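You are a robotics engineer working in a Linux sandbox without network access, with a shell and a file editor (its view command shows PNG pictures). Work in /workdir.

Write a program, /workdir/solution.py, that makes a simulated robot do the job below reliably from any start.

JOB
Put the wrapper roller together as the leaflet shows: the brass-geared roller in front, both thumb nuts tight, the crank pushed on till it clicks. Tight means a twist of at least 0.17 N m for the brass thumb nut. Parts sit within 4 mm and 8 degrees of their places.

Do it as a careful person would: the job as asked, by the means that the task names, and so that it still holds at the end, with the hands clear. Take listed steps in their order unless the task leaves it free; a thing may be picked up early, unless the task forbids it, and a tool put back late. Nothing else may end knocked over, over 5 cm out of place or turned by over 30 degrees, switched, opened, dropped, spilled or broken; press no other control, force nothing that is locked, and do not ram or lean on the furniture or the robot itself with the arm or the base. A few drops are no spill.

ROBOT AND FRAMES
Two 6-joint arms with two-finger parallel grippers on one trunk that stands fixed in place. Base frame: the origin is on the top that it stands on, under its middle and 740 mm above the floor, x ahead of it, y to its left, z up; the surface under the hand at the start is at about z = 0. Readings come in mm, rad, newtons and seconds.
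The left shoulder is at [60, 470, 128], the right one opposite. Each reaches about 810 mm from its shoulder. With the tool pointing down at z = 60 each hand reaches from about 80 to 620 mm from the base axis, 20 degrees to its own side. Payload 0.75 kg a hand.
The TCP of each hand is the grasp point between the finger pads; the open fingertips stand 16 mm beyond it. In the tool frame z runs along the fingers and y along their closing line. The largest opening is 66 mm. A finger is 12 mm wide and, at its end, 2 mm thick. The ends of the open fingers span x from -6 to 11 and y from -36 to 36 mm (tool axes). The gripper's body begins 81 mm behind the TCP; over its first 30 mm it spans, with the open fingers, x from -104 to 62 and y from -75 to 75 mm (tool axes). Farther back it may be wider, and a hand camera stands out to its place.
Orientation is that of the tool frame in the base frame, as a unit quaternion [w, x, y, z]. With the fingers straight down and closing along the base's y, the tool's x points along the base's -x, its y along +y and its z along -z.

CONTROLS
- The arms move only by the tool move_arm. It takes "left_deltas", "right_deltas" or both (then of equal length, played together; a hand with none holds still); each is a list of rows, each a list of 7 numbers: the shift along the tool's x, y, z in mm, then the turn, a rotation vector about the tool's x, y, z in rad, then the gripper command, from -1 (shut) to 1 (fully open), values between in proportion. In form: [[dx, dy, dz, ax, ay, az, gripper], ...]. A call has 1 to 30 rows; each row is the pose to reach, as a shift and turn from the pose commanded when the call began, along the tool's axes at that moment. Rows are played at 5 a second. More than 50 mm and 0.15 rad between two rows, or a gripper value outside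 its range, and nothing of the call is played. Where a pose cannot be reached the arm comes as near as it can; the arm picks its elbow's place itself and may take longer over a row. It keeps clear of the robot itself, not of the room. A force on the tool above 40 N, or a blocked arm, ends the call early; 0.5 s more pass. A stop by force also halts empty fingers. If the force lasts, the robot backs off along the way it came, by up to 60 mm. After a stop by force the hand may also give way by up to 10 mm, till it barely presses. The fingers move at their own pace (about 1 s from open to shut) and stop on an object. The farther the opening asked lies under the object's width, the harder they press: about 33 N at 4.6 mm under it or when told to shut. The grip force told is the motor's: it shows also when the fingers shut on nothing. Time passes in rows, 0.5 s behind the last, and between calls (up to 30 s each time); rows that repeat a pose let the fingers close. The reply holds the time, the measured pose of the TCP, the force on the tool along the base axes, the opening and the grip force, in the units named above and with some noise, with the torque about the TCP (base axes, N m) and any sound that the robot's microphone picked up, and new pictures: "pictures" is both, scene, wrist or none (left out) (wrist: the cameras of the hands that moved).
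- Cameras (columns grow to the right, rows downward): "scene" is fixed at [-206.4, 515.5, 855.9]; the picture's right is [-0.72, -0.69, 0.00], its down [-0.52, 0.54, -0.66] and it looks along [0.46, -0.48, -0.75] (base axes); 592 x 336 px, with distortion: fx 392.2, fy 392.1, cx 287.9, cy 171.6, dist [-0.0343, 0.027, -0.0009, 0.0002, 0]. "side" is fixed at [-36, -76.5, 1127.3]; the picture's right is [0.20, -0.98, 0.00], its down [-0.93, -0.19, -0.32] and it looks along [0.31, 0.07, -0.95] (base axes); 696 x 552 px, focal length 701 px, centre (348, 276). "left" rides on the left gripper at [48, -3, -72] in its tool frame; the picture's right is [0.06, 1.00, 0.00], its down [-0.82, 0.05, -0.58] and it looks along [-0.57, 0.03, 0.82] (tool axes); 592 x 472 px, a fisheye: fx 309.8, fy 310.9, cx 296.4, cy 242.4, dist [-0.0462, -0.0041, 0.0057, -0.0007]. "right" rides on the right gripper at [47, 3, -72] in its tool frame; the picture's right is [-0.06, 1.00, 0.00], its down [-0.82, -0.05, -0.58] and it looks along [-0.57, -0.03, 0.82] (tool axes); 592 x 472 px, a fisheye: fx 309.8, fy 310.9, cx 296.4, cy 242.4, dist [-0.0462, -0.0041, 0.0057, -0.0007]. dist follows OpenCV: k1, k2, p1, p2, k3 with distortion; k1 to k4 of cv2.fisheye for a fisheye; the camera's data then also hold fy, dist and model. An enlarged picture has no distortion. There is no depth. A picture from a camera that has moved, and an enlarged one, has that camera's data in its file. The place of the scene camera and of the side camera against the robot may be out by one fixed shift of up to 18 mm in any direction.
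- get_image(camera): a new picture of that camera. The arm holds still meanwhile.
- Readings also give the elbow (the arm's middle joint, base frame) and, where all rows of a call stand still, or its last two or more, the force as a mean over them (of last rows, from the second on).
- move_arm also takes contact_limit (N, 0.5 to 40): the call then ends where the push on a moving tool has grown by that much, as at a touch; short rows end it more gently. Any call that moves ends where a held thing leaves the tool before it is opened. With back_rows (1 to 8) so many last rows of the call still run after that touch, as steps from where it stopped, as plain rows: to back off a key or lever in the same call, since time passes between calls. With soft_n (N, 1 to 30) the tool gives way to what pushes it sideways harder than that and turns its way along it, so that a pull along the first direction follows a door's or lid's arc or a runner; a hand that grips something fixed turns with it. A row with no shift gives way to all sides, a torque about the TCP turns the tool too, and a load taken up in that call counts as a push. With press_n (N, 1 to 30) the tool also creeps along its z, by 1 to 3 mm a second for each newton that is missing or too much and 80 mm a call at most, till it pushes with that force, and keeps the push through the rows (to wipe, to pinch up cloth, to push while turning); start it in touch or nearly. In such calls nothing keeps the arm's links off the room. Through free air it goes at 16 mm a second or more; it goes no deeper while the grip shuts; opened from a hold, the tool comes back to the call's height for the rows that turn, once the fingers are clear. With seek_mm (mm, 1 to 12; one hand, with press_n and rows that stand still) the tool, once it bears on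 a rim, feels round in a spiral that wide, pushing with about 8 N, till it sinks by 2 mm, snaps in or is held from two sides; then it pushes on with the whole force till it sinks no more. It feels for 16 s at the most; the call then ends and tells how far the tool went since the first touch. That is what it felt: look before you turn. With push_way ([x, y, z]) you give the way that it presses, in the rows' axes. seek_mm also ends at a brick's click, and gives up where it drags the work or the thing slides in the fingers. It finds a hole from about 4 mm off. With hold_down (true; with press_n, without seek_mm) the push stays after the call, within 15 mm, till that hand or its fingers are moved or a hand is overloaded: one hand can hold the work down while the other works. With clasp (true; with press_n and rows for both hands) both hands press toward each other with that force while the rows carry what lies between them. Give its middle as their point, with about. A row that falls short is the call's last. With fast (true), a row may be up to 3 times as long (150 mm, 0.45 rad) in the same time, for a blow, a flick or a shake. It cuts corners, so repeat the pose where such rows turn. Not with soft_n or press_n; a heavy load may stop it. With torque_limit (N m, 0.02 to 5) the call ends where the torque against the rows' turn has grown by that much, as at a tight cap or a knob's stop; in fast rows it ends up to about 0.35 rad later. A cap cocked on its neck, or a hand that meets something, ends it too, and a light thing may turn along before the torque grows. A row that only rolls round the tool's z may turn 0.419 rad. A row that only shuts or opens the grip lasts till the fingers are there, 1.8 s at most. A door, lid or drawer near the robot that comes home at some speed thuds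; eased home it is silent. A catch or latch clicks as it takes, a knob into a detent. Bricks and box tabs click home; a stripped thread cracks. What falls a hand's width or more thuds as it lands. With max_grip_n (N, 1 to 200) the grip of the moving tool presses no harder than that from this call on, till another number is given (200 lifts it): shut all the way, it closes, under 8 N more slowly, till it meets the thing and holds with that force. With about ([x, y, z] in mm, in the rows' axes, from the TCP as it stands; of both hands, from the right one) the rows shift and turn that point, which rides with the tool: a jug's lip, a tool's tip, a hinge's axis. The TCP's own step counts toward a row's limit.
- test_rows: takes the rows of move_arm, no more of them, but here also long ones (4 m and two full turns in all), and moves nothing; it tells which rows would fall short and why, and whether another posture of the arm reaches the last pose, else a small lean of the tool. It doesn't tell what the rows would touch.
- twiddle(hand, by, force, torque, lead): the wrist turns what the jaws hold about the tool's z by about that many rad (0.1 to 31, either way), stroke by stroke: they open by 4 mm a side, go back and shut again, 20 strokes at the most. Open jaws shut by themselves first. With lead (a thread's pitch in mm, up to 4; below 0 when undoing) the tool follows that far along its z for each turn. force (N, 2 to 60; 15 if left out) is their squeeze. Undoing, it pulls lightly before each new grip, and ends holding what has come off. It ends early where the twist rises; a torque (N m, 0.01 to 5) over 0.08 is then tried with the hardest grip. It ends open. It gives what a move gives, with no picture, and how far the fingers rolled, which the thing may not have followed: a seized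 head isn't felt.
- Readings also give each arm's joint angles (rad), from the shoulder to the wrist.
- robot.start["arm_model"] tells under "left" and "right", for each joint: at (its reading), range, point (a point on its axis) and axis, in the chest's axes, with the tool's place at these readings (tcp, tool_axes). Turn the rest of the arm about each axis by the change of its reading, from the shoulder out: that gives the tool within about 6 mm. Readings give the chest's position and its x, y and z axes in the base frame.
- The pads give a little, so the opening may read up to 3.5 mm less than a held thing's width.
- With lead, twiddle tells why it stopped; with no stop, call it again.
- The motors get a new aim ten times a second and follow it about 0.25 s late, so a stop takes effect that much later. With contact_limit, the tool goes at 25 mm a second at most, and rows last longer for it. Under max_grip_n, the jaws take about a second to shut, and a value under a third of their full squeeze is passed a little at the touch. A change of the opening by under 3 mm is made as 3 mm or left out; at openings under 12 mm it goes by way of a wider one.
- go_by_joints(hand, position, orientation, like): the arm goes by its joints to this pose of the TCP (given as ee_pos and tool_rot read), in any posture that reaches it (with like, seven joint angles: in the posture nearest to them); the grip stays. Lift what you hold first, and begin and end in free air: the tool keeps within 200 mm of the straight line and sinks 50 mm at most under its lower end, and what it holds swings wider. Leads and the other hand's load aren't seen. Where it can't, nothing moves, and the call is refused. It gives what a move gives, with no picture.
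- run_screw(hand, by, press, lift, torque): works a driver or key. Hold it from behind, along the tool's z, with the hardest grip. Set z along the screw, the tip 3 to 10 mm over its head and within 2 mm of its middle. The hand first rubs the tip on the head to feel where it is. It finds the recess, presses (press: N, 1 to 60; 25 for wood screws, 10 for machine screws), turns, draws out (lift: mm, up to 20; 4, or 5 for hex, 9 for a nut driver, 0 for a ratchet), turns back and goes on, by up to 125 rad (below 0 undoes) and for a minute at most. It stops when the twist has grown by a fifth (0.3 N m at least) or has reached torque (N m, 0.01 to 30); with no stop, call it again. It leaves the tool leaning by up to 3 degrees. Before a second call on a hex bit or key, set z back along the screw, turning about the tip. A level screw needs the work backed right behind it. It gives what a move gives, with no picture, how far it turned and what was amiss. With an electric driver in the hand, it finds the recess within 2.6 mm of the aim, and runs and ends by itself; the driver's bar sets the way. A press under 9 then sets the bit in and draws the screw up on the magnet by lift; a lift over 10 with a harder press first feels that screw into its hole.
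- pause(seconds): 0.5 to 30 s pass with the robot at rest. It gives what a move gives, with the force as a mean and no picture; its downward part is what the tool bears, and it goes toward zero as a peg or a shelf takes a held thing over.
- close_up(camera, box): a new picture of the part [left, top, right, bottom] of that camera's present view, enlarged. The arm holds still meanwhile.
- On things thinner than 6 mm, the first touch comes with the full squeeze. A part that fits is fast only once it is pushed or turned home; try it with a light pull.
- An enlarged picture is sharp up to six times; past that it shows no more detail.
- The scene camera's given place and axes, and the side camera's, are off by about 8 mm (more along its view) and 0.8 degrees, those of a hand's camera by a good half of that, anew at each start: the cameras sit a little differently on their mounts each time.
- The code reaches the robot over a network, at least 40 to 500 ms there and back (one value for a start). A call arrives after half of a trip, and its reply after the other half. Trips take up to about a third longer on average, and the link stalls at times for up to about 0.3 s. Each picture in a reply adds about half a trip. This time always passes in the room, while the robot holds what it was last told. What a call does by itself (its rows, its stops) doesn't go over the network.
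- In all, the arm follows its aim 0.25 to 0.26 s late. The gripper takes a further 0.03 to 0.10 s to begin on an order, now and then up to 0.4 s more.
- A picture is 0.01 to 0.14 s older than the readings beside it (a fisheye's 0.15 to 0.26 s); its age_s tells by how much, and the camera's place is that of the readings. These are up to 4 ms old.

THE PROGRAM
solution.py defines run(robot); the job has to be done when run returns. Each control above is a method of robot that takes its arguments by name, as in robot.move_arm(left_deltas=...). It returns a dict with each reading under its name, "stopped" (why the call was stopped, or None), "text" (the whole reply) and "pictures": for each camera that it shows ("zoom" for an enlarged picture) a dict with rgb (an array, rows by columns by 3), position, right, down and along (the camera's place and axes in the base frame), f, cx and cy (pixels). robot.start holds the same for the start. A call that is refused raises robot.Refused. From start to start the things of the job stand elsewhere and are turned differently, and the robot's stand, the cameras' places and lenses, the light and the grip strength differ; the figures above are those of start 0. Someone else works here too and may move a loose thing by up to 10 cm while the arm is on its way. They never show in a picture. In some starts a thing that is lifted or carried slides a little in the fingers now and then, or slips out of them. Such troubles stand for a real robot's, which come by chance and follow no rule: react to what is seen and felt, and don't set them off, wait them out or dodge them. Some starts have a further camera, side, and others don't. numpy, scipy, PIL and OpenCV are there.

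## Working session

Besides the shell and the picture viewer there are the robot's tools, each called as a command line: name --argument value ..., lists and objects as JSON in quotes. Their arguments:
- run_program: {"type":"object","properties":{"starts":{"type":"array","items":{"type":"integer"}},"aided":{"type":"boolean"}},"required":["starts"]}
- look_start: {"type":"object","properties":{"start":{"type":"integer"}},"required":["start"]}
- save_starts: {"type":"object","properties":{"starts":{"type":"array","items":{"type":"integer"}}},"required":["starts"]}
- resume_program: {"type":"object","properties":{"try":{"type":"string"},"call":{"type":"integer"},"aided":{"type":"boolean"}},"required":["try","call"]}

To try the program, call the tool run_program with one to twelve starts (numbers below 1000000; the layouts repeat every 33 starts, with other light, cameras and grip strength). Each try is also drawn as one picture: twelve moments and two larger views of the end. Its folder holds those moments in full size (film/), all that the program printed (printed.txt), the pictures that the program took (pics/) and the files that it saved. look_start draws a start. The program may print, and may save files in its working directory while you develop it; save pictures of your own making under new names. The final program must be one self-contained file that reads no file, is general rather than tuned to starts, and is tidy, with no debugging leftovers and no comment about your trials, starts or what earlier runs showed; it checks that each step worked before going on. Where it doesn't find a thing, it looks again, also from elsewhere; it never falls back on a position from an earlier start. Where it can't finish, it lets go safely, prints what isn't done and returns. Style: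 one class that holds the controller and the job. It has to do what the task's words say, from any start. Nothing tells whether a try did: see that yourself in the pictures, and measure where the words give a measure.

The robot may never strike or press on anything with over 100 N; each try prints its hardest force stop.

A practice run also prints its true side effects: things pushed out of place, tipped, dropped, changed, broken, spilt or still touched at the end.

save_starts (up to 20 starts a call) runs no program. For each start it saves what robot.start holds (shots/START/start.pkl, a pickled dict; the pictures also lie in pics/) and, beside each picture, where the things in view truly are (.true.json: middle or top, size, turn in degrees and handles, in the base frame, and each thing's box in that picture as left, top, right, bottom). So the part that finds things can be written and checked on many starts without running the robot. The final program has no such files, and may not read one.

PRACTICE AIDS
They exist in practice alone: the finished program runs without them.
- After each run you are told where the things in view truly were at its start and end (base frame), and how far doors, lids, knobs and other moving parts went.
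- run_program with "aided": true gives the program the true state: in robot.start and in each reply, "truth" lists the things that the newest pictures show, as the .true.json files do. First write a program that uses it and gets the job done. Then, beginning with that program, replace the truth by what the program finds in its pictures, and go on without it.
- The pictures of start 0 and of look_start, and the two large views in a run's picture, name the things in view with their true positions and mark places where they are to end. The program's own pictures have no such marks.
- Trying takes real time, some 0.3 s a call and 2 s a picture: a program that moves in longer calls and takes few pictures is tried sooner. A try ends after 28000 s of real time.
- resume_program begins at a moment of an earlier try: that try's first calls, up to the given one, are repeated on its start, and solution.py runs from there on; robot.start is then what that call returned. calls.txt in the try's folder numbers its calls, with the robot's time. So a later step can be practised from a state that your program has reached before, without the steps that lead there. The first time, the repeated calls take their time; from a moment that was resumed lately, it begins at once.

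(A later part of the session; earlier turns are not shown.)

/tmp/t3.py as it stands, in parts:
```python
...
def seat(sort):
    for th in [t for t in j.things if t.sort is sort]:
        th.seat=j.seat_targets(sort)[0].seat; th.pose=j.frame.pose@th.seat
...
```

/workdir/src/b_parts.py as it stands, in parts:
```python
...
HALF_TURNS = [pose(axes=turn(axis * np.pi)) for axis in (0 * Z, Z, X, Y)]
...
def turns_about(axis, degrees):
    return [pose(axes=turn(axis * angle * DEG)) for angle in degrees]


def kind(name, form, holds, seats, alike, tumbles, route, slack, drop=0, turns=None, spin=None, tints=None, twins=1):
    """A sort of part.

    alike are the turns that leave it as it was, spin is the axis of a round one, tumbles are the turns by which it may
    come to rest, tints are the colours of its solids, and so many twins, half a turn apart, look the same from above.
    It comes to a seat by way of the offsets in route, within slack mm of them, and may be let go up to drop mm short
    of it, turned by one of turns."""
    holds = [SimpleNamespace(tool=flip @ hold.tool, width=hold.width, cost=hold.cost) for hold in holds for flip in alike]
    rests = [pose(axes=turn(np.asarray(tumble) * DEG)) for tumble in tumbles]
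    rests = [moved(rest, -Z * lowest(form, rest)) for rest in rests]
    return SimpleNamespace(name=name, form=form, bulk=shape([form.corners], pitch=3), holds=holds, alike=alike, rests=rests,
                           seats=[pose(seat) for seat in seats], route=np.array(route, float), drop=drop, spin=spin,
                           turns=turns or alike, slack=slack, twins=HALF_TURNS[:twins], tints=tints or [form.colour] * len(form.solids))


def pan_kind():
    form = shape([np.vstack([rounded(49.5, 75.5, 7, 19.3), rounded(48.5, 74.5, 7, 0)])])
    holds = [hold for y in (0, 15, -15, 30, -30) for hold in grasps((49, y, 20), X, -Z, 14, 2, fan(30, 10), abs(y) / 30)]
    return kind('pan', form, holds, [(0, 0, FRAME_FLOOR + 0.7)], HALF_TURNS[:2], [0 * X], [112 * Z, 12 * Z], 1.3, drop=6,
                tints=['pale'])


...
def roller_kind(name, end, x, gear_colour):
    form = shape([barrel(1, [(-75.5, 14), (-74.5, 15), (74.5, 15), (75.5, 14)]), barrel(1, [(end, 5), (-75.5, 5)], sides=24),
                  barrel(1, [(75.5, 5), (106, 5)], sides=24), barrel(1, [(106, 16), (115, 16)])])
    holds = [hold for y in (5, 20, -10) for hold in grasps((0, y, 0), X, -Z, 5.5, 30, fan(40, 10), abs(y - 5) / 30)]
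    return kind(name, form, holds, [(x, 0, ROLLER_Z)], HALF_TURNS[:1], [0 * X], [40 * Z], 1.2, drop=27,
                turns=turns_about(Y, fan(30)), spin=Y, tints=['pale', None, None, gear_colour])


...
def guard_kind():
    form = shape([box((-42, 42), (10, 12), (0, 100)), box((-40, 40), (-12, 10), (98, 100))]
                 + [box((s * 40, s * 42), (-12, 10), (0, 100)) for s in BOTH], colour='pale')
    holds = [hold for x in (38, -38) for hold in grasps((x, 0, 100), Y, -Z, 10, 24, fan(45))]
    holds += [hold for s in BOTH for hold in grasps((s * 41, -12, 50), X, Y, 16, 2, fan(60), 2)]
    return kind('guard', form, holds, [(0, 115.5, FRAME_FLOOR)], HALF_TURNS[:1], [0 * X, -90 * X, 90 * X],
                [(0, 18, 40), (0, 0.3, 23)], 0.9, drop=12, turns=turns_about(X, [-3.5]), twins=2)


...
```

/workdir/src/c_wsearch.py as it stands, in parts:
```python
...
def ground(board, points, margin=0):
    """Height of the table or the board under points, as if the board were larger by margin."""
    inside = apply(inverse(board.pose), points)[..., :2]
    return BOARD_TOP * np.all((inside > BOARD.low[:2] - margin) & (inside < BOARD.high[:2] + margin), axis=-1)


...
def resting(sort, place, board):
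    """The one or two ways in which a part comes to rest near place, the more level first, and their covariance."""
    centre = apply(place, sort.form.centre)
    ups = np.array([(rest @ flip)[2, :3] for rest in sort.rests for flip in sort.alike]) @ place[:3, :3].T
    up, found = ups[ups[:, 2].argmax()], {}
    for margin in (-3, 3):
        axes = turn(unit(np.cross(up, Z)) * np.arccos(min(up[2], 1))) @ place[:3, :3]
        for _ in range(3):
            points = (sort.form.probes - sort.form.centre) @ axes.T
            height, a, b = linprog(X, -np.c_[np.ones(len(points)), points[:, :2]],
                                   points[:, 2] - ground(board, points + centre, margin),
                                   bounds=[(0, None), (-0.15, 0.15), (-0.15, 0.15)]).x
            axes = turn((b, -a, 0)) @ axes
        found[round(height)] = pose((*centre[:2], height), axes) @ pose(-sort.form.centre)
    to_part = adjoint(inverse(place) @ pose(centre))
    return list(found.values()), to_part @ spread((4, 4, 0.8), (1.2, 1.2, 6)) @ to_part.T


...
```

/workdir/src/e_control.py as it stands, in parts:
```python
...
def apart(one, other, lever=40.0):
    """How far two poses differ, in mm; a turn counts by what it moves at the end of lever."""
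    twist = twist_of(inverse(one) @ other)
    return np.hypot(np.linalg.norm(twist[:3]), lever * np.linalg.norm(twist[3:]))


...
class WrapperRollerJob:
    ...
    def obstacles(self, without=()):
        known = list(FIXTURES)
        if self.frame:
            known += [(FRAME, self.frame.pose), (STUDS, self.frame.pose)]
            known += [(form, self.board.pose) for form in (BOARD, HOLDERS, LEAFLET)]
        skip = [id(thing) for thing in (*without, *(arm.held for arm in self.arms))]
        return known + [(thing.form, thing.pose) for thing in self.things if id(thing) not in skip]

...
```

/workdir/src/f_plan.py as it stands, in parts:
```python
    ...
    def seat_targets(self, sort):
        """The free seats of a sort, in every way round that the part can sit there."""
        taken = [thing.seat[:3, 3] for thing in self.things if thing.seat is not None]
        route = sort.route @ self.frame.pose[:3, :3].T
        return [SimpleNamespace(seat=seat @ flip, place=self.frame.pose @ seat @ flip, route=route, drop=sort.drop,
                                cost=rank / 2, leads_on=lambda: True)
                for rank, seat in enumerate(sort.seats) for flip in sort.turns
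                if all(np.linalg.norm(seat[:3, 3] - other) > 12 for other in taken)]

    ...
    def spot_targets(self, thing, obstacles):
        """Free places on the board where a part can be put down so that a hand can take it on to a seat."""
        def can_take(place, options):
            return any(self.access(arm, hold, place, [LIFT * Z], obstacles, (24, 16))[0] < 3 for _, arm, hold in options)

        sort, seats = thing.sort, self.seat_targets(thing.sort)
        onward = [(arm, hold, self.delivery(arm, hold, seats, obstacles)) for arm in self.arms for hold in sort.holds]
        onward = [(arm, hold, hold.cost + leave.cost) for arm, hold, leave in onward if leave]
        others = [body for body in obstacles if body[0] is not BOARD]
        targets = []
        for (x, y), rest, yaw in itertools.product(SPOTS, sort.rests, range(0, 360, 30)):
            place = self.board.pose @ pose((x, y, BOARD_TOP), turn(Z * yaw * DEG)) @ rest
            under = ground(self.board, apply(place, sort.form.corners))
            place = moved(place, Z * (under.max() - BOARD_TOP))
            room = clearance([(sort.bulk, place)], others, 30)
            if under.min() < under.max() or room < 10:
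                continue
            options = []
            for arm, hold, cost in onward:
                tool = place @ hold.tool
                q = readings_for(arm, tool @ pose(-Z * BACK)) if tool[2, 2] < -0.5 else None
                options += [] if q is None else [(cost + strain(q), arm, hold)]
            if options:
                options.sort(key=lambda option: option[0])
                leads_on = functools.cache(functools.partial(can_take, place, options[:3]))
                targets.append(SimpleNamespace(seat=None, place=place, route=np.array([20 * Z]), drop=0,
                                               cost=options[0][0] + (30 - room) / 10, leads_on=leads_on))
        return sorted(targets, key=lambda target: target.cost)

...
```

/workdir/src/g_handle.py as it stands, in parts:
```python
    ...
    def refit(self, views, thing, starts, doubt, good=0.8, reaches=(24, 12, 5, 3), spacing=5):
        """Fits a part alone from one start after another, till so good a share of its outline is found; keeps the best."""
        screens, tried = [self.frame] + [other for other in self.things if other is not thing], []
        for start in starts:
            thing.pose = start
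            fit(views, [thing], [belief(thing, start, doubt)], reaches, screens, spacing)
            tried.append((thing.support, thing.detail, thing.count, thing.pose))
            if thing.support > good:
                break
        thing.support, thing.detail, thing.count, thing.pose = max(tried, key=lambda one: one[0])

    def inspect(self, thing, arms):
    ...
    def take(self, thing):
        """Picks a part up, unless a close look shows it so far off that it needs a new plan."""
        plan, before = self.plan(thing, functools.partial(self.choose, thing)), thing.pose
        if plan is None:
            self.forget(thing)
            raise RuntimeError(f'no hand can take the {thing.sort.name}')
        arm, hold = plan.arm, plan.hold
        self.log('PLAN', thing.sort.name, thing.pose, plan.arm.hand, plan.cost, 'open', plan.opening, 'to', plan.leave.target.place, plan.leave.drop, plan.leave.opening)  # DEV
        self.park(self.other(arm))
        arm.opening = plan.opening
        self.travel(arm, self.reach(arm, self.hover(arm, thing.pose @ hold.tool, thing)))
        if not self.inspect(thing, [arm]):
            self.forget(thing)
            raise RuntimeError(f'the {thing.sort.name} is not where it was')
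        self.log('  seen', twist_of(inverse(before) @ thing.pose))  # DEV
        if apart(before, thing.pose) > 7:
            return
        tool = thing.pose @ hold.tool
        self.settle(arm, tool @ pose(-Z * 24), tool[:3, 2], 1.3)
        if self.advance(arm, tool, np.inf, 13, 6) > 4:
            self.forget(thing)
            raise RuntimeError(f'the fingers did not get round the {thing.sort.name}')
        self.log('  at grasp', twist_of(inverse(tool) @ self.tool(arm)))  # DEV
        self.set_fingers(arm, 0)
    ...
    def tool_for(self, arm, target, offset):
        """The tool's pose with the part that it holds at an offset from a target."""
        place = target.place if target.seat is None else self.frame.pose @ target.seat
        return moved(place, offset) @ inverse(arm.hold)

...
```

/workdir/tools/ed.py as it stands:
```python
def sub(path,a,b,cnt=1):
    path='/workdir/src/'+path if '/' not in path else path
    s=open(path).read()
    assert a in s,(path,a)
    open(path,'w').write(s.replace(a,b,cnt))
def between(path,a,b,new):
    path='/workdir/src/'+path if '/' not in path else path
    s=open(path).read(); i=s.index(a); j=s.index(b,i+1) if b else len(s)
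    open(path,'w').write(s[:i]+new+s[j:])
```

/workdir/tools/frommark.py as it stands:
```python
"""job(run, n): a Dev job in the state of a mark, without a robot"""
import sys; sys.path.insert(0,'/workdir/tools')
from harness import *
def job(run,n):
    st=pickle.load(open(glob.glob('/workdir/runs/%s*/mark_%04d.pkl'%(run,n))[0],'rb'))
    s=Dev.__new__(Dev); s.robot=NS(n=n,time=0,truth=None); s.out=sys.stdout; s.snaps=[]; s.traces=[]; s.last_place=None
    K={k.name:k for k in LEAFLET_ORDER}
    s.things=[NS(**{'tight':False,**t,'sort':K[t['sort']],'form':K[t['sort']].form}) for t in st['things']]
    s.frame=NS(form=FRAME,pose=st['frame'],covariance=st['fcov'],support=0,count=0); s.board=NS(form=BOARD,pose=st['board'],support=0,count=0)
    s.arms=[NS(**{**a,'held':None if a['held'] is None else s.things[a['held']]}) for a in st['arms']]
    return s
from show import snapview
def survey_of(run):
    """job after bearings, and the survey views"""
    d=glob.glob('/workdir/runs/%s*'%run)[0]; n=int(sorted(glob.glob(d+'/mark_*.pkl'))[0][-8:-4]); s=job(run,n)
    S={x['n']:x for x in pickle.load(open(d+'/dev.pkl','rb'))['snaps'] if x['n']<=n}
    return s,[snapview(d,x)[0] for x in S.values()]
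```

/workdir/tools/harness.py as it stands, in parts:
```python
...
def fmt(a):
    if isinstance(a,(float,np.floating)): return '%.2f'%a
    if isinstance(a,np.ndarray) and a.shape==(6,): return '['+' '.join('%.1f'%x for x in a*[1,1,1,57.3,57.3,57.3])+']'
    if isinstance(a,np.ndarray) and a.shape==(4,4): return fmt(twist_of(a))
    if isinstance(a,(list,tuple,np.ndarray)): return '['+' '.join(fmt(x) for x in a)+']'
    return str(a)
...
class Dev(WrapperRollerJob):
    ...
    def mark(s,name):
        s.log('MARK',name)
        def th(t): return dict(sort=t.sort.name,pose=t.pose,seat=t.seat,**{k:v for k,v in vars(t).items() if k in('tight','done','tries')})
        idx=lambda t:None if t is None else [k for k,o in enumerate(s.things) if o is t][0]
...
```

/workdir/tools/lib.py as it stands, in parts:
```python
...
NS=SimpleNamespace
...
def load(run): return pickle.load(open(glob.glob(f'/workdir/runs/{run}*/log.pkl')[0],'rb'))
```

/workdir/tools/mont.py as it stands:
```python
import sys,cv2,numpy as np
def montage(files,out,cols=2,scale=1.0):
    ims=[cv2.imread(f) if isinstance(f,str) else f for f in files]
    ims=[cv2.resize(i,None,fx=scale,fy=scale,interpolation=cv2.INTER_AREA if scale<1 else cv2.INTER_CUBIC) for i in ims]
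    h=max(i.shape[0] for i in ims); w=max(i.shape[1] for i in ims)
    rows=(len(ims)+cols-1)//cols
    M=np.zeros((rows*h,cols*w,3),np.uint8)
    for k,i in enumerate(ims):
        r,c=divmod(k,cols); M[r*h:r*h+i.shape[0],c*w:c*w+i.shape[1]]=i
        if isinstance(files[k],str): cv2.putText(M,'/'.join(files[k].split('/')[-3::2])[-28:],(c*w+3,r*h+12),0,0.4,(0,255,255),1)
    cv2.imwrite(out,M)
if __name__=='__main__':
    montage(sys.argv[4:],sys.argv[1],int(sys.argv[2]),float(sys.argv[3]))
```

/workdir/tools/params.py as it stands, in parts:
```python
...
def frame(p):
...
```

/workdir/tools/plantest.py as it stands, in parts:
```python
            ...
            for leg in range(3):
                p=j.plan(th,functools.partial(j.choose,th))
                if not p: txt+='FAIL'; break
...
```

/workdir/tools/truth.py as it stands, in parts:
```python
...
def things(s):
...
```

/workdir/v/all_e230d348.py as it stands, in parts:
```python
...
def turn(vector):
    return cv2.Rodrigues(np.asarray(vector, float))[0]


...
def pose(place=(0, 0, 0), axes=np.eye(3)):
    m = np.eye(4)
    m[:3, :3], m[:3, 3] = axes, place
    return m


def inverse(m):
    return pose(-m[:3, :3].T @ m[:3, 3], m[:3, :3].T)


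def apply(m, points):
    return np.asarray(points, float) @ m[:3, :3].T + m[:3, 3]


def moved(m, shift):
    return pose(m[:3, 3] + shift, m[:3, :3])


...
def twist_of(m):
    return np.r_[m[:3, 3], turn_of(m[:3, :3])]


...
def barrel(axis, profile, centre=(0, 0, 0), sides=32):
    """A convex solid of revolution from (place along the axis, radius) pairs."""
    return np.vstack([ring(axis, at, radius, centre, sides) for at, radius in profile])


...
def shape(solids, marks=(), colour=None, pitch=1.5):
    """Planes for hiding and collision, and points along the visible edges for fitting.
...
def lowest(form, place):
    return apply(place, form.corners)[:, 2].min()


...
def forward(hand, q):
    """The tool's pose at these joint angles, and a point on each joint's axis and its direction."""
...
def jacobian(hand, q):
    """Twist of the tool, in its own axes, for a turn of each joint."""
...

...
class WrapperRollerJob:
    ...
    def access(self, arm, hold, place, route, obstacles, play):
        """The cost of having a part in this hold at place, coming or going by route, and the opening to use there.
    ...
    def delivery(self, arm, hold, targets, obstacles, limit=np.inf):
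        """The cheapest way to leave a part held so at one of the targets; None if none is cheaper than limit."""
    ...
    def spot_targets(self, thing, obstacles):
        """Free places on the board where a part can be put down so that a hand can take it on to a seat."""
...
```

```bash
cd /workdir && ls runs/029_start7 | grep -v -e look -e mark | head; sed -n '688,698p' runs/029_start7/calls.txt | cut -c1-260; grep -i -e click -e sound -e thud runs/029_start7/calls.txt | cut -c1-200 | head -5; grep "left at drive" runs/029_start7/log.txt | cut -c1-220; python3 - <<'E'
import sys; sys.path.insert(0,'tools')
from lib import *
ims=[cv2.imread('runs/029_start7/look%04d.png'%n) for n in (682,686,694,728)]
ims=[cv2.resize(im[60:300,150:450],None,fx=3,fy=3,interpolation=cv2.INTER_CUBIC) for im in ims]
montage(ims,'v/m.png',2,1)
E
```

```text
calls.txt
dev.pkl
film
film.png
log.txt
pics
printed.txt
solution.py
688 1287.6 s move_arm
689 1288.9 s pause
690 1289.2 s get_image
691 1290.5 s move_arm
692 1291.5 s move_arm
693 1292.9 s pause
694 1293.2 s get_image
695 1294.5 s move_arm
696 1295.7 s move_arm
697 1297.5 s move_arm
698 1298.8 s move_arm
 241  431   left at drive roller free 0.83 [-15.9 -0.2 98.6 0.0 16.2 0.1] seat 0.82 184 [-15.9 -0.2 98.5 0.0 15.0 0.1] T[-16, -4, 98] yaw 0 tilt 90 frame [415.0, 14.0] -90
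```

View /workdir/v/m.png

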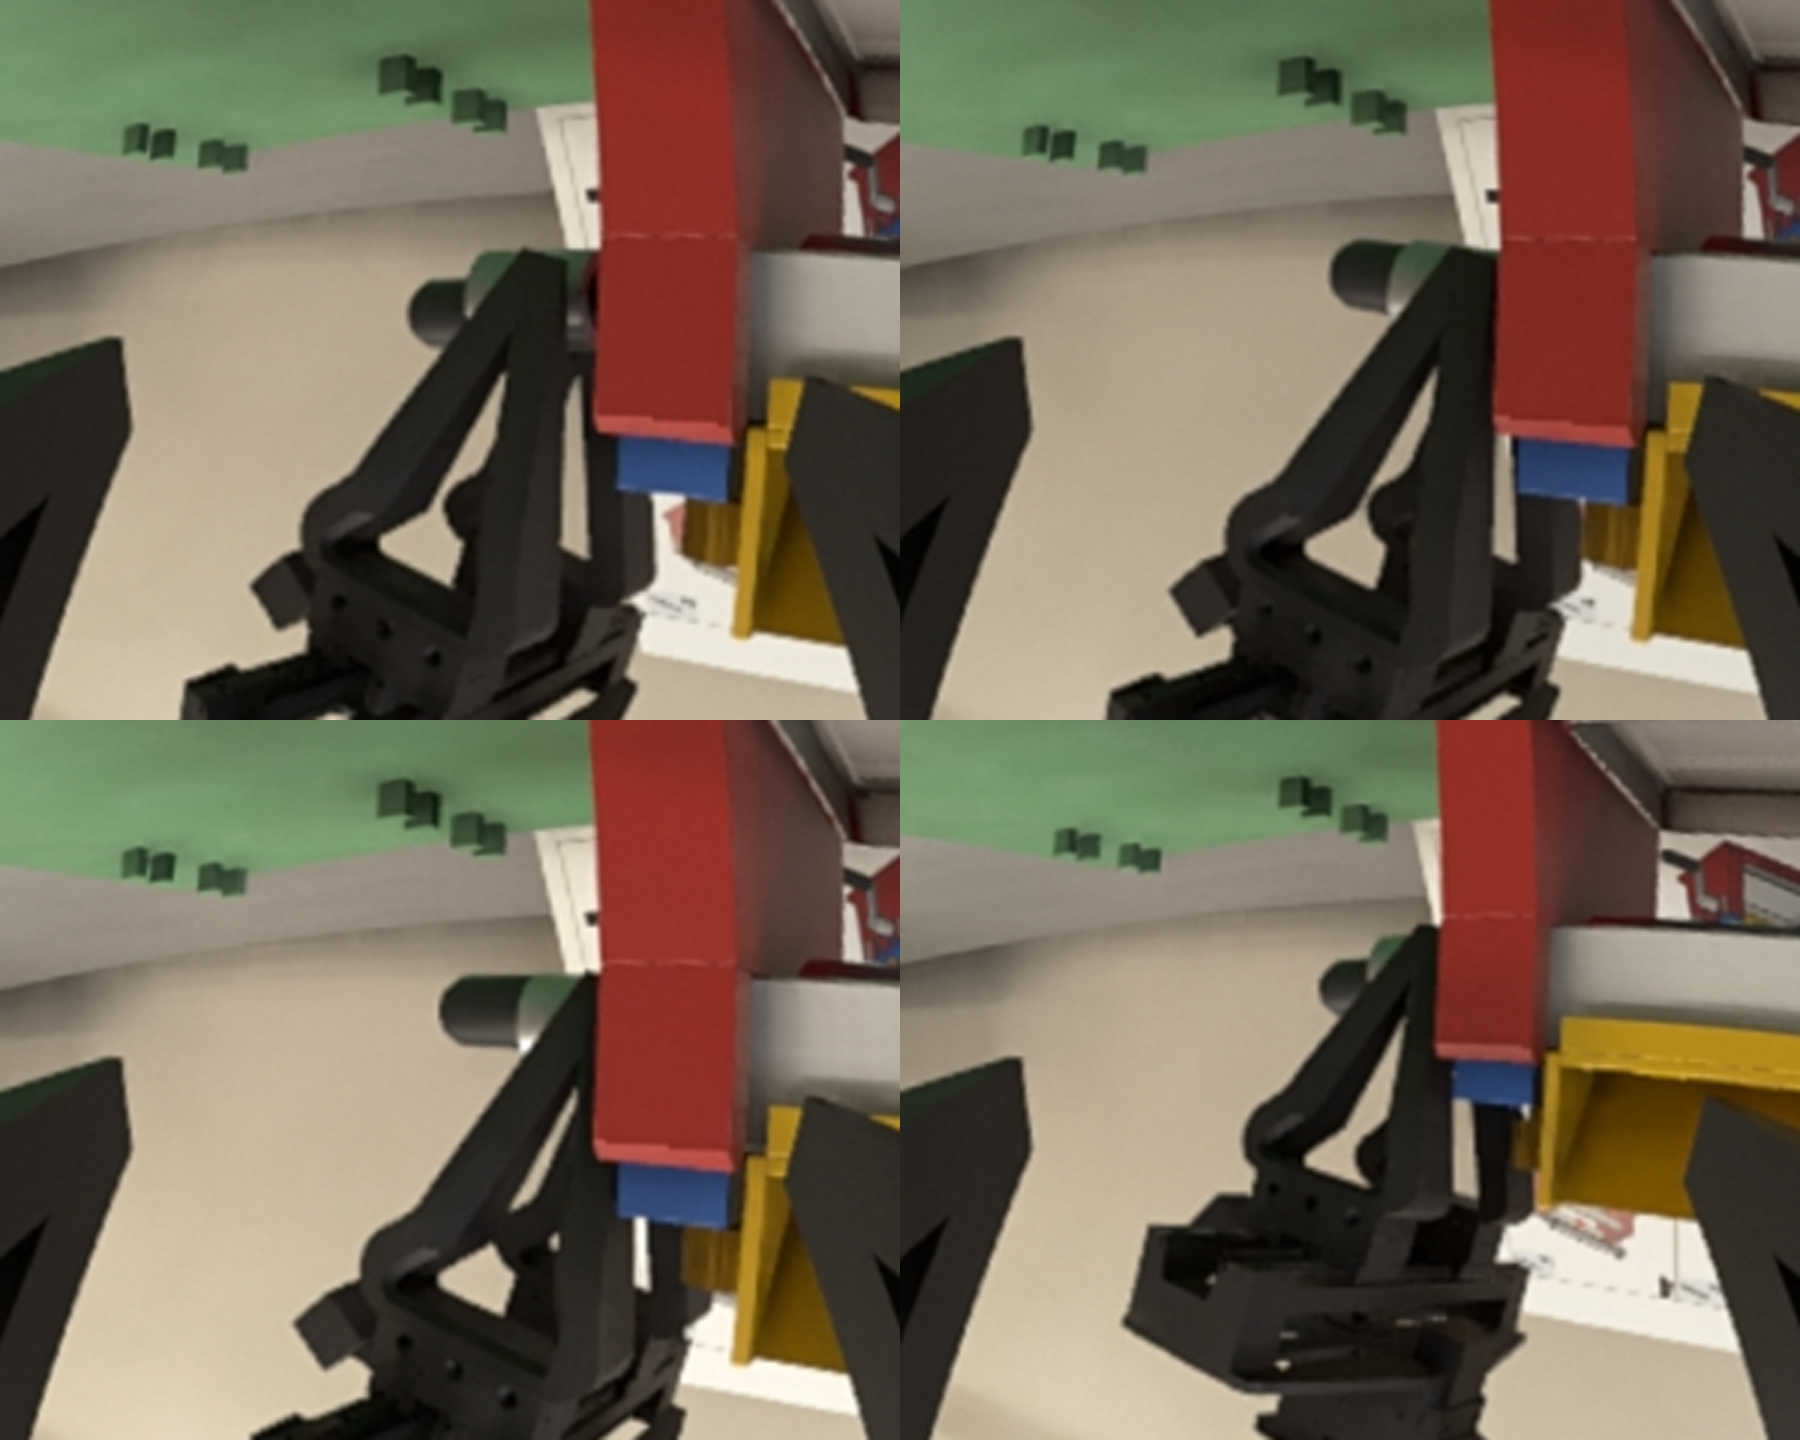

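```bash
cd /workdir && for s in 0 2 7 8; do grep -m2 "left at guard" runs/029_start$s/log.txt | cut -c1-190; done; W=170 tools/lg 029_start2 640 664 | grep -v -e "  step" -e study | head -14
```

```text
 689 1322   left at guard free 0.94 [1.3 114.9 21.1 0.2 -0.4 0.1] seat 0.81 109 [0.2 110.6 20.6 -2.4 0.0 -0.2] T[1, 115, 71] yaw -90 tilt 0 frame [415.0, 14.0] -90
 693 1326   left at guard free 0.95 [0.9 114.3 21.0 -0.0 -0.4 0.0] seat 0.79 92 [0.3 110.2 20.6 -2.5 -0.1 -0.4] T[1, 115, 71] yaw -90 tilt 0 frame [415.0, 14.0] -90
 660 1160   left at guard free 0.85 [1.7 115.3 21.1 0.5 -0.6 -0.0] seat 0.63 108 [-0.2 112.0 20.5 -2.5 0.3 2.0] T[1, 115, 71] yaw -90 tilt 0 frame [415.0, 14.0] -90
 664 1164   left at guard free 0.87 [1.5 115.2 21.2 0.4 -0.5 0.1] seat 0.19 74 [0.7 114.8 20.2 -3.9 -0.1 1.4] T[1, 115, 71] yaw -90 tilt 0 frame [415.0, 14.0] -90
 592 1134   left at guard free 0.95 [0.1 115.4 20.6 0.1 -0.3 0.1] seat 0.84 108 [-0.1 110.8 20.4 -2.7 -0.1 -0.4] T[0, 115, 71] yaw -90 tilt 0 frame [414.0, 15.0] -90
 680 1280   left at guard free 0.95 [0.2 114.8 19.9 0.6 -0.4 0.2] seat 0.51 97 [-0.2 112.5 20.2 -3.2 -0.1 0.5] T[0, 115, 71] yaw -90 tilt 0 frame [365.0, -36.0] -90
 684 1284   left at guard free 0.94 [0.4 114.6 20.3 0.5 -0.3 -0.0] seat 0.55 82 [0.1 112.4 20.2 -3.1 0.1 0.3] T[0, 115, 71] yaw -90 tilt 0 frame [365.0, -36.0] -90
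 643 1139   hold [0.1 -0.0 -0.3 -0.0 0.1 -0.1] 23.10 at [1.4 118.8 92.8 -3.2 -0.0 0.4] T[1, 119, 93] yaw -90 tilt 3 frame [415.0, 14.0] -90
 650 1150   align 1.43 0.83
 653 1153   short -0.32 T[0, 118, 82] yaw -90 tilt 4 frame [415.0, 14.0] -90
 660 1160   left at guard free 0.85 [1.7 115.3 21.1 0.5 -0.6 -0.0] seat 0.63 108 [-0.2 112.0 20.5 -2.5 0.3 2.0] T[1, 115, 71] yaw -90 tilt 0 frame [415.0, 14.0] -90
 664 1164   left at guard free 0.87 [1.5 115.2 21.2 0.4 -0.5 0.1] seat 0.19 74 [0.7 114.8 20.2 -3.9 -0.1 1.4] T[1, 115, 71] yaw -90 tilt 0 frame [415.0, 14.0] -90
 664 1164 TROUBLE the guard is not in its seat
 664 1164 TROUBLE no hand can take the guard
  File "solution.py", line 26, in run
    for sort in LEAFLET_ORDER: j.mount(sort)
                               ~~~~~~~^^^^^^
  File "/workdir/v/all_e230d348.py", line 1721, in mount
    self.take(self.locate(sort))
              ~~~~~~~~~~~^^^^^^
  File "/workdir/v/all_e230d348.py", line 1461, in locate
```

```bash
cd /workdir && grep -B1 "TROUBLE the idler" runs/029_start8/log.txt runs/029_start0/log.txt | grep study | cut -c1-150;  SC=1.5 COLS=2 python3 tools/show.py 029_start8 182 191
```

```text
runs/029_start8/log.txt- 182  307   study l182 [0.9 0.4 -0.5 0.0 0.2 -0.0] f:0.94/145 b:0.93/89 idler:0.42/132
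runs/029_start8/log.txt- 191  324   study l191 [0.6 0.4 -0.0 0.0 0.0 -0.1] f:0.94/143 b:0.93/89 idler:0.45/132
runs/029_start8/log.txt- 200  342   study l200 [0.7 0.2 0.0 0.0 0.1 0.1] f:0.92/143 b:0.92/89 idler:0.50/127
runs/029_start8/log.txt- 209  360   study l209 [0.4 0.2 -0.2 -0.1 0.0 0.1] f:0.93/142 b:0.93/89 idler:0.46/127
runs/029_start0/log.txt- 255  553   study l255 [0.7 0.2 -0.6 -0.2 0.2 0.2] f:0.93/104 b:0.94/96 idler:0.50/132
```

View /workdir/v/m.png

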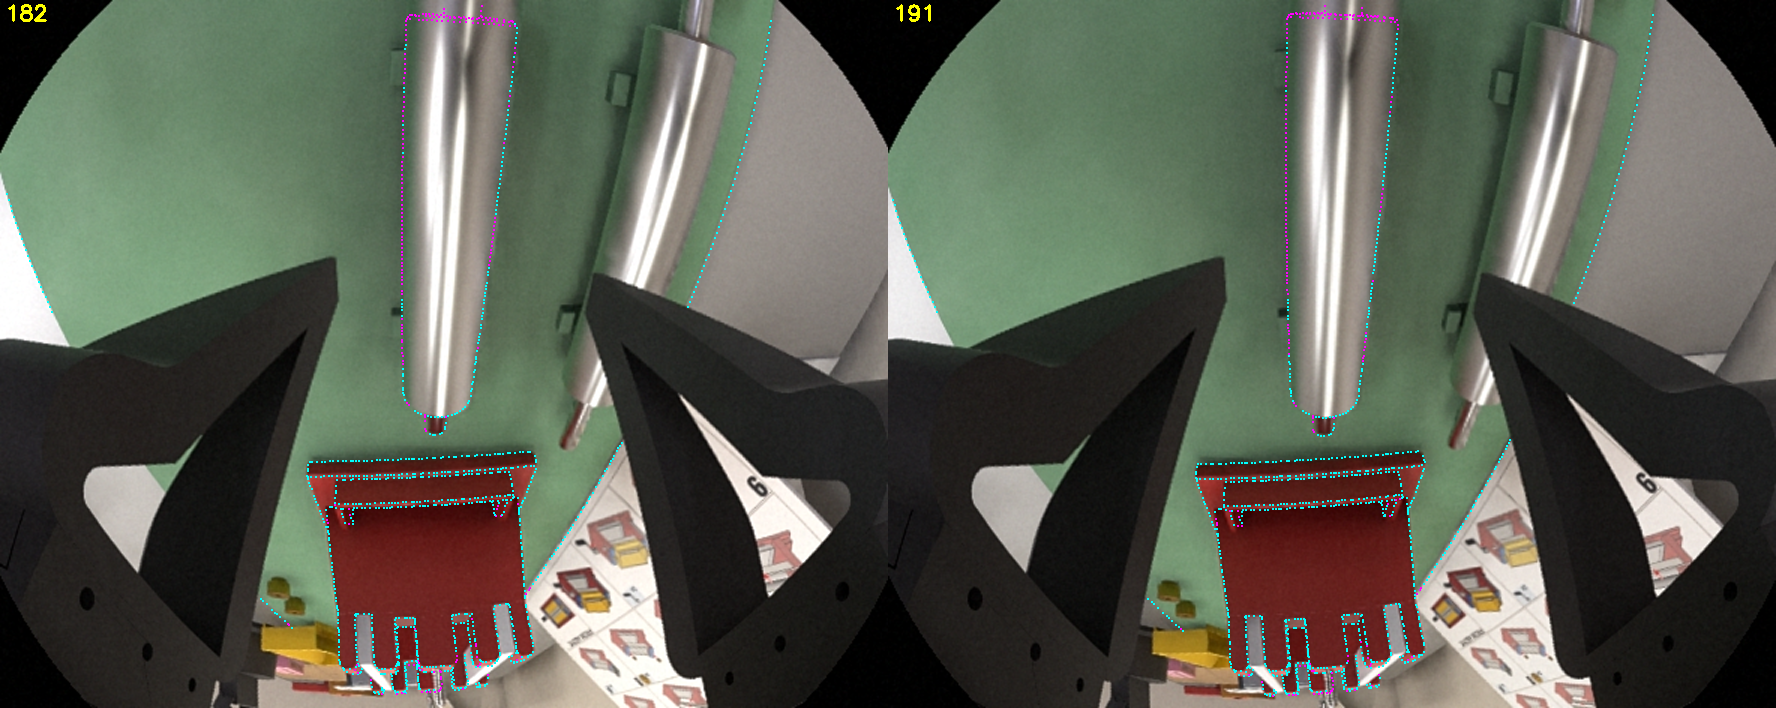

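```bash
cd /workdir && python3 - <<'E'
import sys; sys.path.insert(0,'tools')
from ed import *
between('b_parts.py','def kind(','def pan_kind','''def kind(name, form, holds, seats, alike, tumbles, route, slack, **particulars):
    """A sort of part.

    alike are the turns that leave it as it was, tumbles are those by which it may come to rest, on its feet.
    It comes to a seat by way of the offsets in route, within slack mm of them, turned by one of turns and then by
    poise, and may be let go up to drop mm short of it. spin is the axis of a round one, tints are the colours of its
    solids, and twins are the turns after which it looks the same from above."""
    holds = [SimpleNamespace(tool=flip @ hold.tool, width=hold.width, cost=hold.cost) for hold in holds for flip in alike]
    rests = [pose(axes=turn(np.asarray(tumble) * DEG)) for tumble in tumbles]
    usual = dict(feet=form.probes, turns=alike, poise=pose(), drop=0, spin=None, tints=[form.colour] * len(form.solids),
                 twins=[pose()])
    return SimpleNamespace(name=name, form=form, bulk=shape([form.corners], pitch=3), holds=holds, alike=alike,
                           rests=[moved(rest, -Z * lowest(form, rest)) for rest in rests], seats=[pose(seat) for seat in seats],
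                           route=np.array(route, float), slack=slack, **{**usual, **particulars})


''')
sub('b_parts.py',"tints=['pale', None, None, gear_colour])","tints=['pale', None, None, gear_colour],\n                feet=barrel(1, [(-75, 16.7), (75, 16.7)]))")
sub('b_parts.py',"turns=turns_about(X, [-3.5]), twins=2)","poise=pose(axes=turn(-3.5 * DEG * X)), twins=HALF_TURNS[:2])")
sub('c_wsearch.py',"(sort.form.probes - sort.form.centre)","(sort.feet - sort.form.centre)")
sub('f_plan.py',"""        return [SimpleNamespace(seat=seat @ flip, place=self.frame.pose @ seat @ flip, route=route, drop=sort.drop,
                                cost=rank / 2, leads_on=lambda: True)""","""        return [SimpleNamespace(seat=seat @ flip, place=self.frame.pose @ seat @ flip @ sort.poise, route=route,
                                drop=sort.drop, cost=rank / 2, leads_on=lambda: True)""")
sub('g_handle.py',"else self.frame.pose @ target.seat\n","else self.frame.pose @ target.seat @ arm.held.sort.poise\n")
E
grep -e "candidate bar" runs/029_start0/log.txt | awk '$8>0.55' | cut -c1-100 | head -12; W=150 tools/lg 029_start0 148 250 | grep -v -e "  step" -e study -e '^ *File' | head -30
```

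```text
  29   43   candidate bar 0.85 0.89 0.99 373 0.83 [519.8 -281.1 22.5 0.2 -2.0 1.3]
  29   43   candidate bar 0.83 0.89 0.99 373 0.82 [519.8 -281.1 22.5 0.2 -2.0 1.3]
  29   43   candidate bar 0.73 0.83 0.76 278 0.67 [564.0 -345.6 3.7 1.5 91.9 -1.0]
  29   43   candidate bar 0.69 0.68 0.55 312 0.52 [560.0 -316.7 9.9 114.2 3.6 -139.0]
  29   43   candidate bar 0.68 0.68 0.93 362 0.60 [518.5 -218.1 22.5 -0.3 -2.1 1.1]
  29   43   candidate bar 0.65 0.78 0.30 200 0.43 [516.7 274.5 8.3 -1.4 92.0 0.6]
  29   43   candidate bar 0.65 0.77 0.22 341 0.45 [532.6 -307.1 7.4 -1.0 107.3 0.6]
 127  222   candidate bar 0.95 0.69 0.98 282 0.73 [562.7 -344.3 7.6 0.7 99.0 -1.6]
 127  222   candidate bar 0.65 0.43 0.11 279 0.26 [550.1 -331.0 21.9 0.4 3.1 1.7]
 127  222   candidate bar 0.62 0.51 0.45 260 0.37 [544.1 -268.6 22.3 -0.1 -12.0 1.6]
 127  222   candidate bar 0.62 0.55 0.93 252 0.50 [543.7 -254.1 21.6 0.8 -12.9 1.5]
 127  222   candidate bar 0.51 0.47 0.04 183 0.22 [714.9 -344.5 14.5 -0.4 0.1 0.4]
 148  295   seen [5.9 4.2 1.8 0.3 -7.9 0.5]
 148  295 TROUBLE no hand can take the bar
 154  323 PLAN bar [564.3 -344.1 4.7 1.0 92.0 -1.0] right 18.00 open 40 to [374.5 8.1 105.0 180.0 1.4 0.0] 0 44
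 158  352   seen [2.6 -0.1 0.2 0.2 -2.9 -2.0]
 166  364 TROUBLE the fingers did not get round the bar
 173  377 PLAN bar [564.0 -344.1 4.6 0.9 91.7 -1.3] right 22.44 open 40 to [374.5 7.6 105.0 180.0 1.5 0.0] 15 44
 176  401   seen [-4.6 -4.5 -2.2 -2.2 8.5 -0.6]
 176  401 PLAN bar [561.9 -348.6 9.3 -1.3 100.2 0.1] right 2.76 open 46 to [375.7 8.6 105.0 0.0 0.0 0.3] 0 44
 180  410   seen [7.8 -0.2 3.1 2.5 -7.9 1.2]
 180  410 TROUBLE no hand can take the bar
 186  438 PLAN bar [562.8 -344.1 7.7 0.8 98.7 -1.5] right 3.43 open 54 to [375.4 8.5 105.0 0.0 0.0 0.4] 0 44
 189  443   seen [-0.2 -3.9 -0.5 -2.4 4.1 1.2]
 197  453   at grasp [0.7 0.6 -2.8 0.6 0.1 -0.2]
 198  455   shut [1.8 -4.7 -6.2 2.0 0.0 -0.1] 0.00
 199  456 TROUBLE the fingers did not shut on the bar
 205  467 PLAN bar [588.1 -341.2 4.8 -1.3 91.2 1.3] right 2.77 open 54 to [375.2 8.5 105.0 0.0 0.0 0.6] 0 44
 208  475   seen [2.1 -4.8 0.7 0.2 -1.5 0.9]
 213  480   at grasp [-1.4 1.1 -3.2 -0.2 0.1 0.1]
 214  482   shut [-0.2 -1.5 -2.8 0.2 0.2 0.1] 29.00
 215  484 DELIVER bar right 0.50 to [375.2 8.5 105.0 0.0 0.0 0.6] 0 44
 219  504   lookout 80 1.65
 223  510   hold [5.4 0.4 -2.4 1.1 -1.1 0.5] 29.00 at [-41.8 6.1 145.8 0.2 1.4 -1.5] T[38, 0, 105] yaw -90 tilt 0 T[-42, 7, 145] yaw 88 tilt 1 frame [
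 224  513   align 8.80 0.92
 227  514   hold [0.2 0.1 0.0 0.5 -0.0 0.2] 29.00 at [-38.9 -0.2 144.5 0.2 0.5 -0.2] T[38, 0, 105] yaw -90 tilt 0 T[-39, 0, 144] yaw 90 tilt 1 frame [
 229  518   align 1.48 0.96
 243  531   short 1.07 T[38, 0, 105] yaw -90 tilt 0 T[-38, -1, 105] yaw 90 tilt 2 frame [415.0, 14.0] -90
 250  537   left at bar free 0.83 [-37.7 -1.1 104.8 -0.1 0.0 0.1] seat 0.82 166 [-37.7 -1.1 104.8 -0.1 0.0 0.1] T[38, 0, 105] yaw -90 tilt 0 T[-38, -1
 250  537 PLAN idler [412.0 293.5 25.7 -0.3 -5.1 0.2] left 1.82 open 54 to [428.9 7.8 98.0 0.3 -30.0 1.1] 21 44
    for sort in LEAFLET_ORDER: j.mount(sort)
                               ~~~~~~~^^^^^^
```

```bash
cd /workdir && ls runs/029_start0/mark_01* | head -5; cat > /tmp/p.py <<'E'
import sys; sys.path.insert(0,'/workdir/tools')
from frommark import *
j=job('029_start0',119); j0=job('029_start0',29)
b=[t for t in j0.things if t.sort is BAR and t.pose[2,3]<10][0]; j.things.append(b)
ob=j.obstacles([b]); t0=time.time()
sp=j.spot_targets(b,ob); print(len(sp),time.time()-t0,[(fmt(t.place),round(t.cost,1),t.leads_on()) for t in sp[:5]])
arm=j.arms[1]
for h in BAR.holds:
    c=j.access(arm,h,b.pose,[LIFT*Z],ob,(24,16,10))
    if c[1]: 
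        d=j.delivery(arm,h,sp,ob)
        print(fmt(apply(h.tool,(PAD_X,0,16))),'%.2f'%h.cost,c,d and d.cost)
E
python3 /tmp/p.py | sort -u | head -30
```

```text
runs/029_start0/mark_0119.pkl
runs/029_start0/mark_0130.pkl
runs/029_start0/mark_0139.pkl
runs/029_start0/mark_0148.pkl
runs/029_start0/mark_0167.pkl
14 20.570600986480713 [('[175.5 -96.7 15.0 0.0 0.0 31.1]', np.float64(0.9), True), ('[175.5 -96.7 15.0 -0.0 -0.0 -148.9]', np.float64(0.9), True), ('[175.5 -96.7 15.0 0.0 0.0 -28.9]', np.float64(1.5), True), ('[175.5 -96.7 15.0 0.0 0.0 151.1]', np.float64(1.5), True), ('[174.6 -46.7 15.0 0.0 0.0 31.1]', np.float64(1.7), True)]
[-0.00 -90.00 -0.00] 4.00 (np.float64(4.687477654749313), 40) None
[-0.00 -90.00 -0.00] 4.00 (np.float64(4.955259741375327), 40) None
[-0.00 -90.00 -0.00] 4.00 (np.float64(5.265267239642507), 40) None
[-0.00 -90.00 -0.00] 4.00 (np.float64(5.544775305369295), 40) None
[-0.00 -90.00 0.00] 4.00 (np.float64(4.687477654749251), 40) None
[-0.00 -90.00 0.00] 4.00 (np.float64(4.955259741375265), 40) None
[-0.00 -90.00 0.00] 4.00 (np.float64(5.265267239642444), 40) None
[-0.00 -90.00 0.00] 4.00 (np.float64(5.544775305369232), 40) None
[-0.00 90.00 -0.00] 4.00 (np.float64(10.347206206190346), 40) None
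[-0.00 90.00 0.00] 4.00 (np.float64(10.347206206190346), 40) None
[1.21 -90.00 0.00] 3.62 (np.float64(4.812553155913109), 40) None
[1.21 -90.00 0.00] 3.62 (np.float64(4.812553155913162), 40) None
[1.21 -90.00 0.00] 3.62 (np.float64(5.108347255963058), 40) None
[1.21 -90.00 0.00] 3.62 (np.float64(5.10834725596312), 40) None
[1.21 -90.00 0.00] 3.62 (np.float64(5.111431018477341), 40) None
[1.21 -90.00 0.00] 3.62 (np.float64(5.111431018477414), 40) None
[1.21 -90.00 0.00] 3.62 (np.float64(5.419883842361154), 40) None
[1.21 -90.00 0.00] 3.62 (np.float64(5.419883842361216), 40) None
[1.21 90.00 0.00] 3.62 (np.float64(10.608524692143778), 40) None
[1.21 90.00 0.00] 3.62 (np.float64(11.016711162777941), 40) None
[1.21 90.00 0.00] 3.62 (np.float64(11.016711162777959), 40) None
[1.21 90.00 0.00] 3.62 (np.float64(11.783596525336621), 40) None
[1.21 90.00 0.00] 3.62 (np.float64(11.783596525336652), 40) None
[2.50 -90.00 0.00] 3.25 (np.float64(5.267824569151187), 40) None
[2.50 -90.00 0.00] 3.25 (np.float64(5.267824569151238), 40) None
[2.50 -90.00 0.00] 3.25 (np.float64(5.2741488302167605), 40) None
[2.50 -90.00 0.00] 3.25 (np.float64(5.274148830216823), 40) None
[2.50 90.00 0.00] 3.25 (np.float64(12.047193359436186), 40) None
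[2.50 90.00 0.00] 3.25 (np.float64(12.047193359436207), 40) None
```

```bash
cd /workdir && python3 - <<'E'
import sys; sys.path.insert(0,'tools')
from ed import *
sub('f_plan.py',"""        for (x, y), rest, yaw in itertools.product(SPOTS, sort.rests, range(0, 360, 30)):
            place = self.board.pose @ pose((x, y, BOARD_TOP), turn(Z * yaw * DEG)) @ rest
            under = ground(self.board, apply(place, sort.form.corners))
            place = moved(place, Z * (under.max() - BOARD_TOP))
""","""        places = [self.board.pose @ pose((x, y, 0), turn(Z * yaw * DEG)) @ rest
                  for (x, y), rest, yaw in itertools.product(SPOTS, sort.rests, range(0, 360, 30))]
        places += [resting(sort, moved(thing.origin, 35 * way), self.board)[0][0] for way in (X, -X, Y, -Y)]
        for place in places:
            under = ground(self.board, apply(place, sort.form.corners))
            place = moved(place, Z * (under.max() - lowest(sort.form, place)))
""")
sub('f_plan.py',"Free places on the board where a part can be put down so that a hand can take it on to a seat.","Free places before the frame, or beside where it lay, from which a hand could take a part on to a seat.")
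sub('g_handle.py',"""        plan, before = self.plan(thing, functools.partial(self.choose, thing)), thing.pose
""","""        thing.origin = thing.pose
        plan = self.plan(thing, functools.partial(self.choose, thing))
""")
sub('g_handle.py',"""twist_of(inverse(before) @ thing.pose))  # DEV
        if apart(before, thing.pose) > 7:""","""twist_of(inverse(thing.origin) @ thing.pose))  # DEV
        if apart(thing.origin, thing.pose) > 7:""")
sub('c_wsearch.py',"    return list(found.values()), to_part","    return sorted(found.values(), key=lambda one: -(one @ inverse(place))[2, :3] @ up), to_part")
sub('g_handle.py',"""            tried.append((thing.support, thing.detail, thing.count, thing.pose))
            if thing.support > good:
                break
        thing.support, thing.detail, thing.count, thing.pose = max(tried, key=lambda one: one[0])
""","""            tried.append((thing.support + 0.07 * (not tried), thing.support, thing.detail, thing.count, thing.pose))
            if thing.support > good:
                break
        _, thing.support, thing.detail, thing.count, thing.pose = max(tried, key=lambda one: one[0])
""")
sub('g_handle.py','''"""Fits a part alone from one start after another, till so good a share of its outline is found; keeps the best."""''','''"""Fits a part alone from one start after another, till so good a share of its outline is found.

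        Keeps the first result unless another is clearly better."""''')
sub('/workdir/tools/harness.py',"if k in('tight','done','tries')","if k in('tight','done','tries','origin')")
sub('/workdir/tools/harness.py',"NS(**{'tight':False,**t,","NS(**{'tight':False,'origin':t['pose'],**t,")
sub('/workdir/tools/frommark.py',"NS(**{'tight':False,**t,","NS(**{'tight':False,'origin':t['pose'],**t,")
sub('/workdir/tools/plantest.py',"                p=j.plan(","                th.origin=th.pose; p=j.plan(")
E
cat > /tmp/p.py <<'E'
import sys; sys.path.insert(0,'/workdir/tools')
from frommark import *
j=job('029_start0',119); j0=job('029_start0',29)
b=[t for t in j0.things if t.sort is BAR and t.pose[2,3]<10][0]; j.things.append(b)
t0=time.time(); p=j.plan(b,functools.partial(j.choose,b)); print(p.cost,fmt(p.leave.target.place),fmt(apply(p.hold.tool,(PAD_X,0,16))),time.time()-t0)
E
python3 /tmp/p.py;  W=170 tools/lg 029_start7 596 676 | grep -v -e "  step" -e study -e '^ *File' | head -32
```

```text
11.938119843545678 [599.0 -345.6 4.0 1.3 90.0 -1.3] [1.21 -90.00 0.00] 23.90529990196228
 596 1144   seen [0.5 0.6 -0.2 -0.8 -0.2 0.3]
 601 1151   at grasp [-0.2 0.3 0.3 -0.2 -0.4 0.1]
 602 1152   shut [-0.1 0.2 0.4 -0.2 -0.4 0.1] 2.10
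 603 1154 DELIVER hopper right 0.00 to [418.6 1.6 111.4 -0.0 -0.0 -179.8] 0 17
 605 1162   lookout 26 0.32
 609 1169   hold [-1.1 -0.2 -0.3 -0.3 0.8 0.1] 2.10 at [-1.0 -0.1 176.2 1.3 1.8 179.6] T[-1, -1, 176] yaw -90 tilt 1 frame [414.0, 15.0] -90
 611 1174   align 4.81 0.95
 614 1175   hold [-0.0 -0.0 0.0 0.0 -0.0 -0.1] 2.10 at [-0.4 0.2 182.4 0.1 -0.1 -180.0] T[-1, 0, 182] yaw -89 tilt 0 frame [414.0, 15.0] -90
 615 1178   align 1.10 0.60
 623 1185   hold [0.2 -0.0 0.2 -0.0 -0.1 0.0] 2.10 at [0.0 0.7 149.5 -0.1 0.4 -179.8] T[0, 0, 149] yaw -89 tilt 0 frame [414.0, 15.0] -90
 624 1188   align 1.96 0.86
 632 1197   short 1.97 T[0, 0, 135] yaw -89 tilt 1 frame [414.0, 15.0] -90
 639 1205   left at hopper free 0.78 [0.7 -0.4 111.7 -0.3 0.2 -180.0] seat 0.78 462 [0.7 -0.4 111.7 -0.3 0.2 -180.0] T[1, -1, 134] yaw -89 tilt 0 frame [414.0, 15.0] -90
 639 1205 PLAN crank [374.9 -274.1 20.4 0.9 -89.3 -0.7] right 0.38 open 46 to [403.4 -102.6 98.0 0.4 -90.0 0.4] 0 36
 644 1222   seen [-3.1 -0.0 1.1 0.2 0.7 4.0]
 648 1228 TROUBLE the fingers did not get round the crank
 654 1238 PLAN crank [373.7 -274.8 20.6 2.5 -90.0 0.1] right 0.38 open 46 to [403.1 -99.9 98.0 0.6 -90.0 0.6] 0 36
 657 1243   seen [-0.8 -0.8 -1.3 -1.0 -1.3 1.4]
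 660 1248   at grasp [-2.7 -0.7 0.1 0.3 -0.7 -0.9]
 661 1249   shut [-2.3 0.6 2.9 -0.1 -0.6 -1.1] 21.00
 662 1251 DELIVER crank right 0.03 to [403.0 -100.3 98.0 0.5 -90.0 0.5] 0 36
 663 1254   lookout 13 1.96
 668 1263   hold [1.6 -0.2 -0.8 -1.0 0.1 0.3] 21.00 at [13.3 -172.8 93.7 0.1 -89.0 1.3] T[12, -172, 93] yaw 1 tilt 89 frame [414.0, 15.0] -89
 672 1271   align 4.40 0.48
 675 1272   hold [0.2 -0.0 -0.2 -0.3 0.1 -0.1] 21.00 at [12.0 -172.3 98.1 0.1 -89.8 0.4] T[11, -172, 98] yaw 1 tilt 90 frame [414.0, 15.0] -89
 676 1275   align 0.68 0.64
    for sort in LEAFLET_ORDER: j.mount(sort)
                               ~~~~~~~^^^^^^
    self.deliver(arm)
    ~~~~~~~~~~~~^^^^^
    raise RuntimeError(f'there is no place for the {thing.sort.name}')
RuntimeError: there is no place for the crank
```

```bash
cd /workdir && cat > /tmp/p.py <<'E'
import sys; sys.path.insert(0,'/workdir/tools')
from lib import *
T=pickle.load(open('runs/029_start7/dev.pkl','rb'))['traces']
T=[t for t in T if t['hand']=='right' and t['held']=='crank' and (677<=t['n']<=695 or 715<=t['n']<=729 or 748<=t['n']<=762)]
A=[];B=[];rows=[];rhs=[]
for t in T:
    tool=forward('right',t['q'])[0]; J=jacobian('right',t['q']); Jb=np.vstack([tool[:3,:3]@J[:3]/1000,tool[:3,:3]@J[3:]])
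    M=np.linalg.inv(Jb.T)[:3]  # force from torques
    rows.append(np.c_[M*(t['cmd']-t['q']),np.eye(3)]); rhs.append(-np.array(t['force']))
R=np.vstack(rows); y=np.concatenate(rhs); k=np.linalg.lstsq(R,y,rcond=None)[0]
print(k, np.std(R@k-y))
for t in T[:14]: print(t['n'],(t['cmd']-t['q'])*1000,t['force'])
print(T[0]['q'])
E
python3 /tmp/p.py
```

```text
[  80.15  512.92  -12.96 -198.14   -3.5    36.1    -7.93   -8.52    9.29] 1.6185468735150383
677 [  3.85  11.98 -13.15  -8.13  -2.59  23.  ] [-7.4, -6.4, -0.9]
678 [  4.89  10.73 -12.61  -7.9   -2.25  22.63] [-6.8, -5.7, -1.9]
679 [  9.3   12.32 -13.77  -7.29  -3.68  22.2 ] [-6.8, -7.7, 0.0]
680 [ 12.72  15.33 -15.95  -4.22 -10.7   21.7 ] [-9.0, -11.4, 0.9]
683 [ 18.22  18.85 -20.35  -1.94 -18.17  25.13] [-13.5, -14.8, 2.5]
684 [ 12.52  15.85 -18.31  -1.05 -11.41  21.5 ] [-5.2, -11.1, -1.5]
687 [ 18.45  19.57 -23.22  -0.69 -18.19  20.82] [-13.1, -15.4, 1.5]
688 [ 13.31  15.6  -17.69  -1.32 -11.98  21.06] [-10.0, -11.8, 0.5]
691 [ 19.57  20.92 -25.38  -1.47 -16.87  23.24] [-16.3, -19.7, 2.2]
692 [ 26.12  24.66 -30.91  -2.29 -23.68  17.35] [-17.9, -23.2, 4.2]
695 [ 32.12  28.08 -35.34  -2.32 -31.77  17.41] [-21.5, -28.8, 5.6]
715 [  5.97  15.69 -24.35  -5.28  15.76  13.87] [-5.5, -6.5, -1.9]
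716 [  5.6   15.74 -25.51  -3.35  14.87  11.69] [-5.4, -7.0, -1.9]
717 [  6.48  15.89 -23.71   1.37  14.23   8.42] [-6.0, -5.8, -1.5]
[ 0.68  0.33  1.56  0.26  1.08 -0.99]
```

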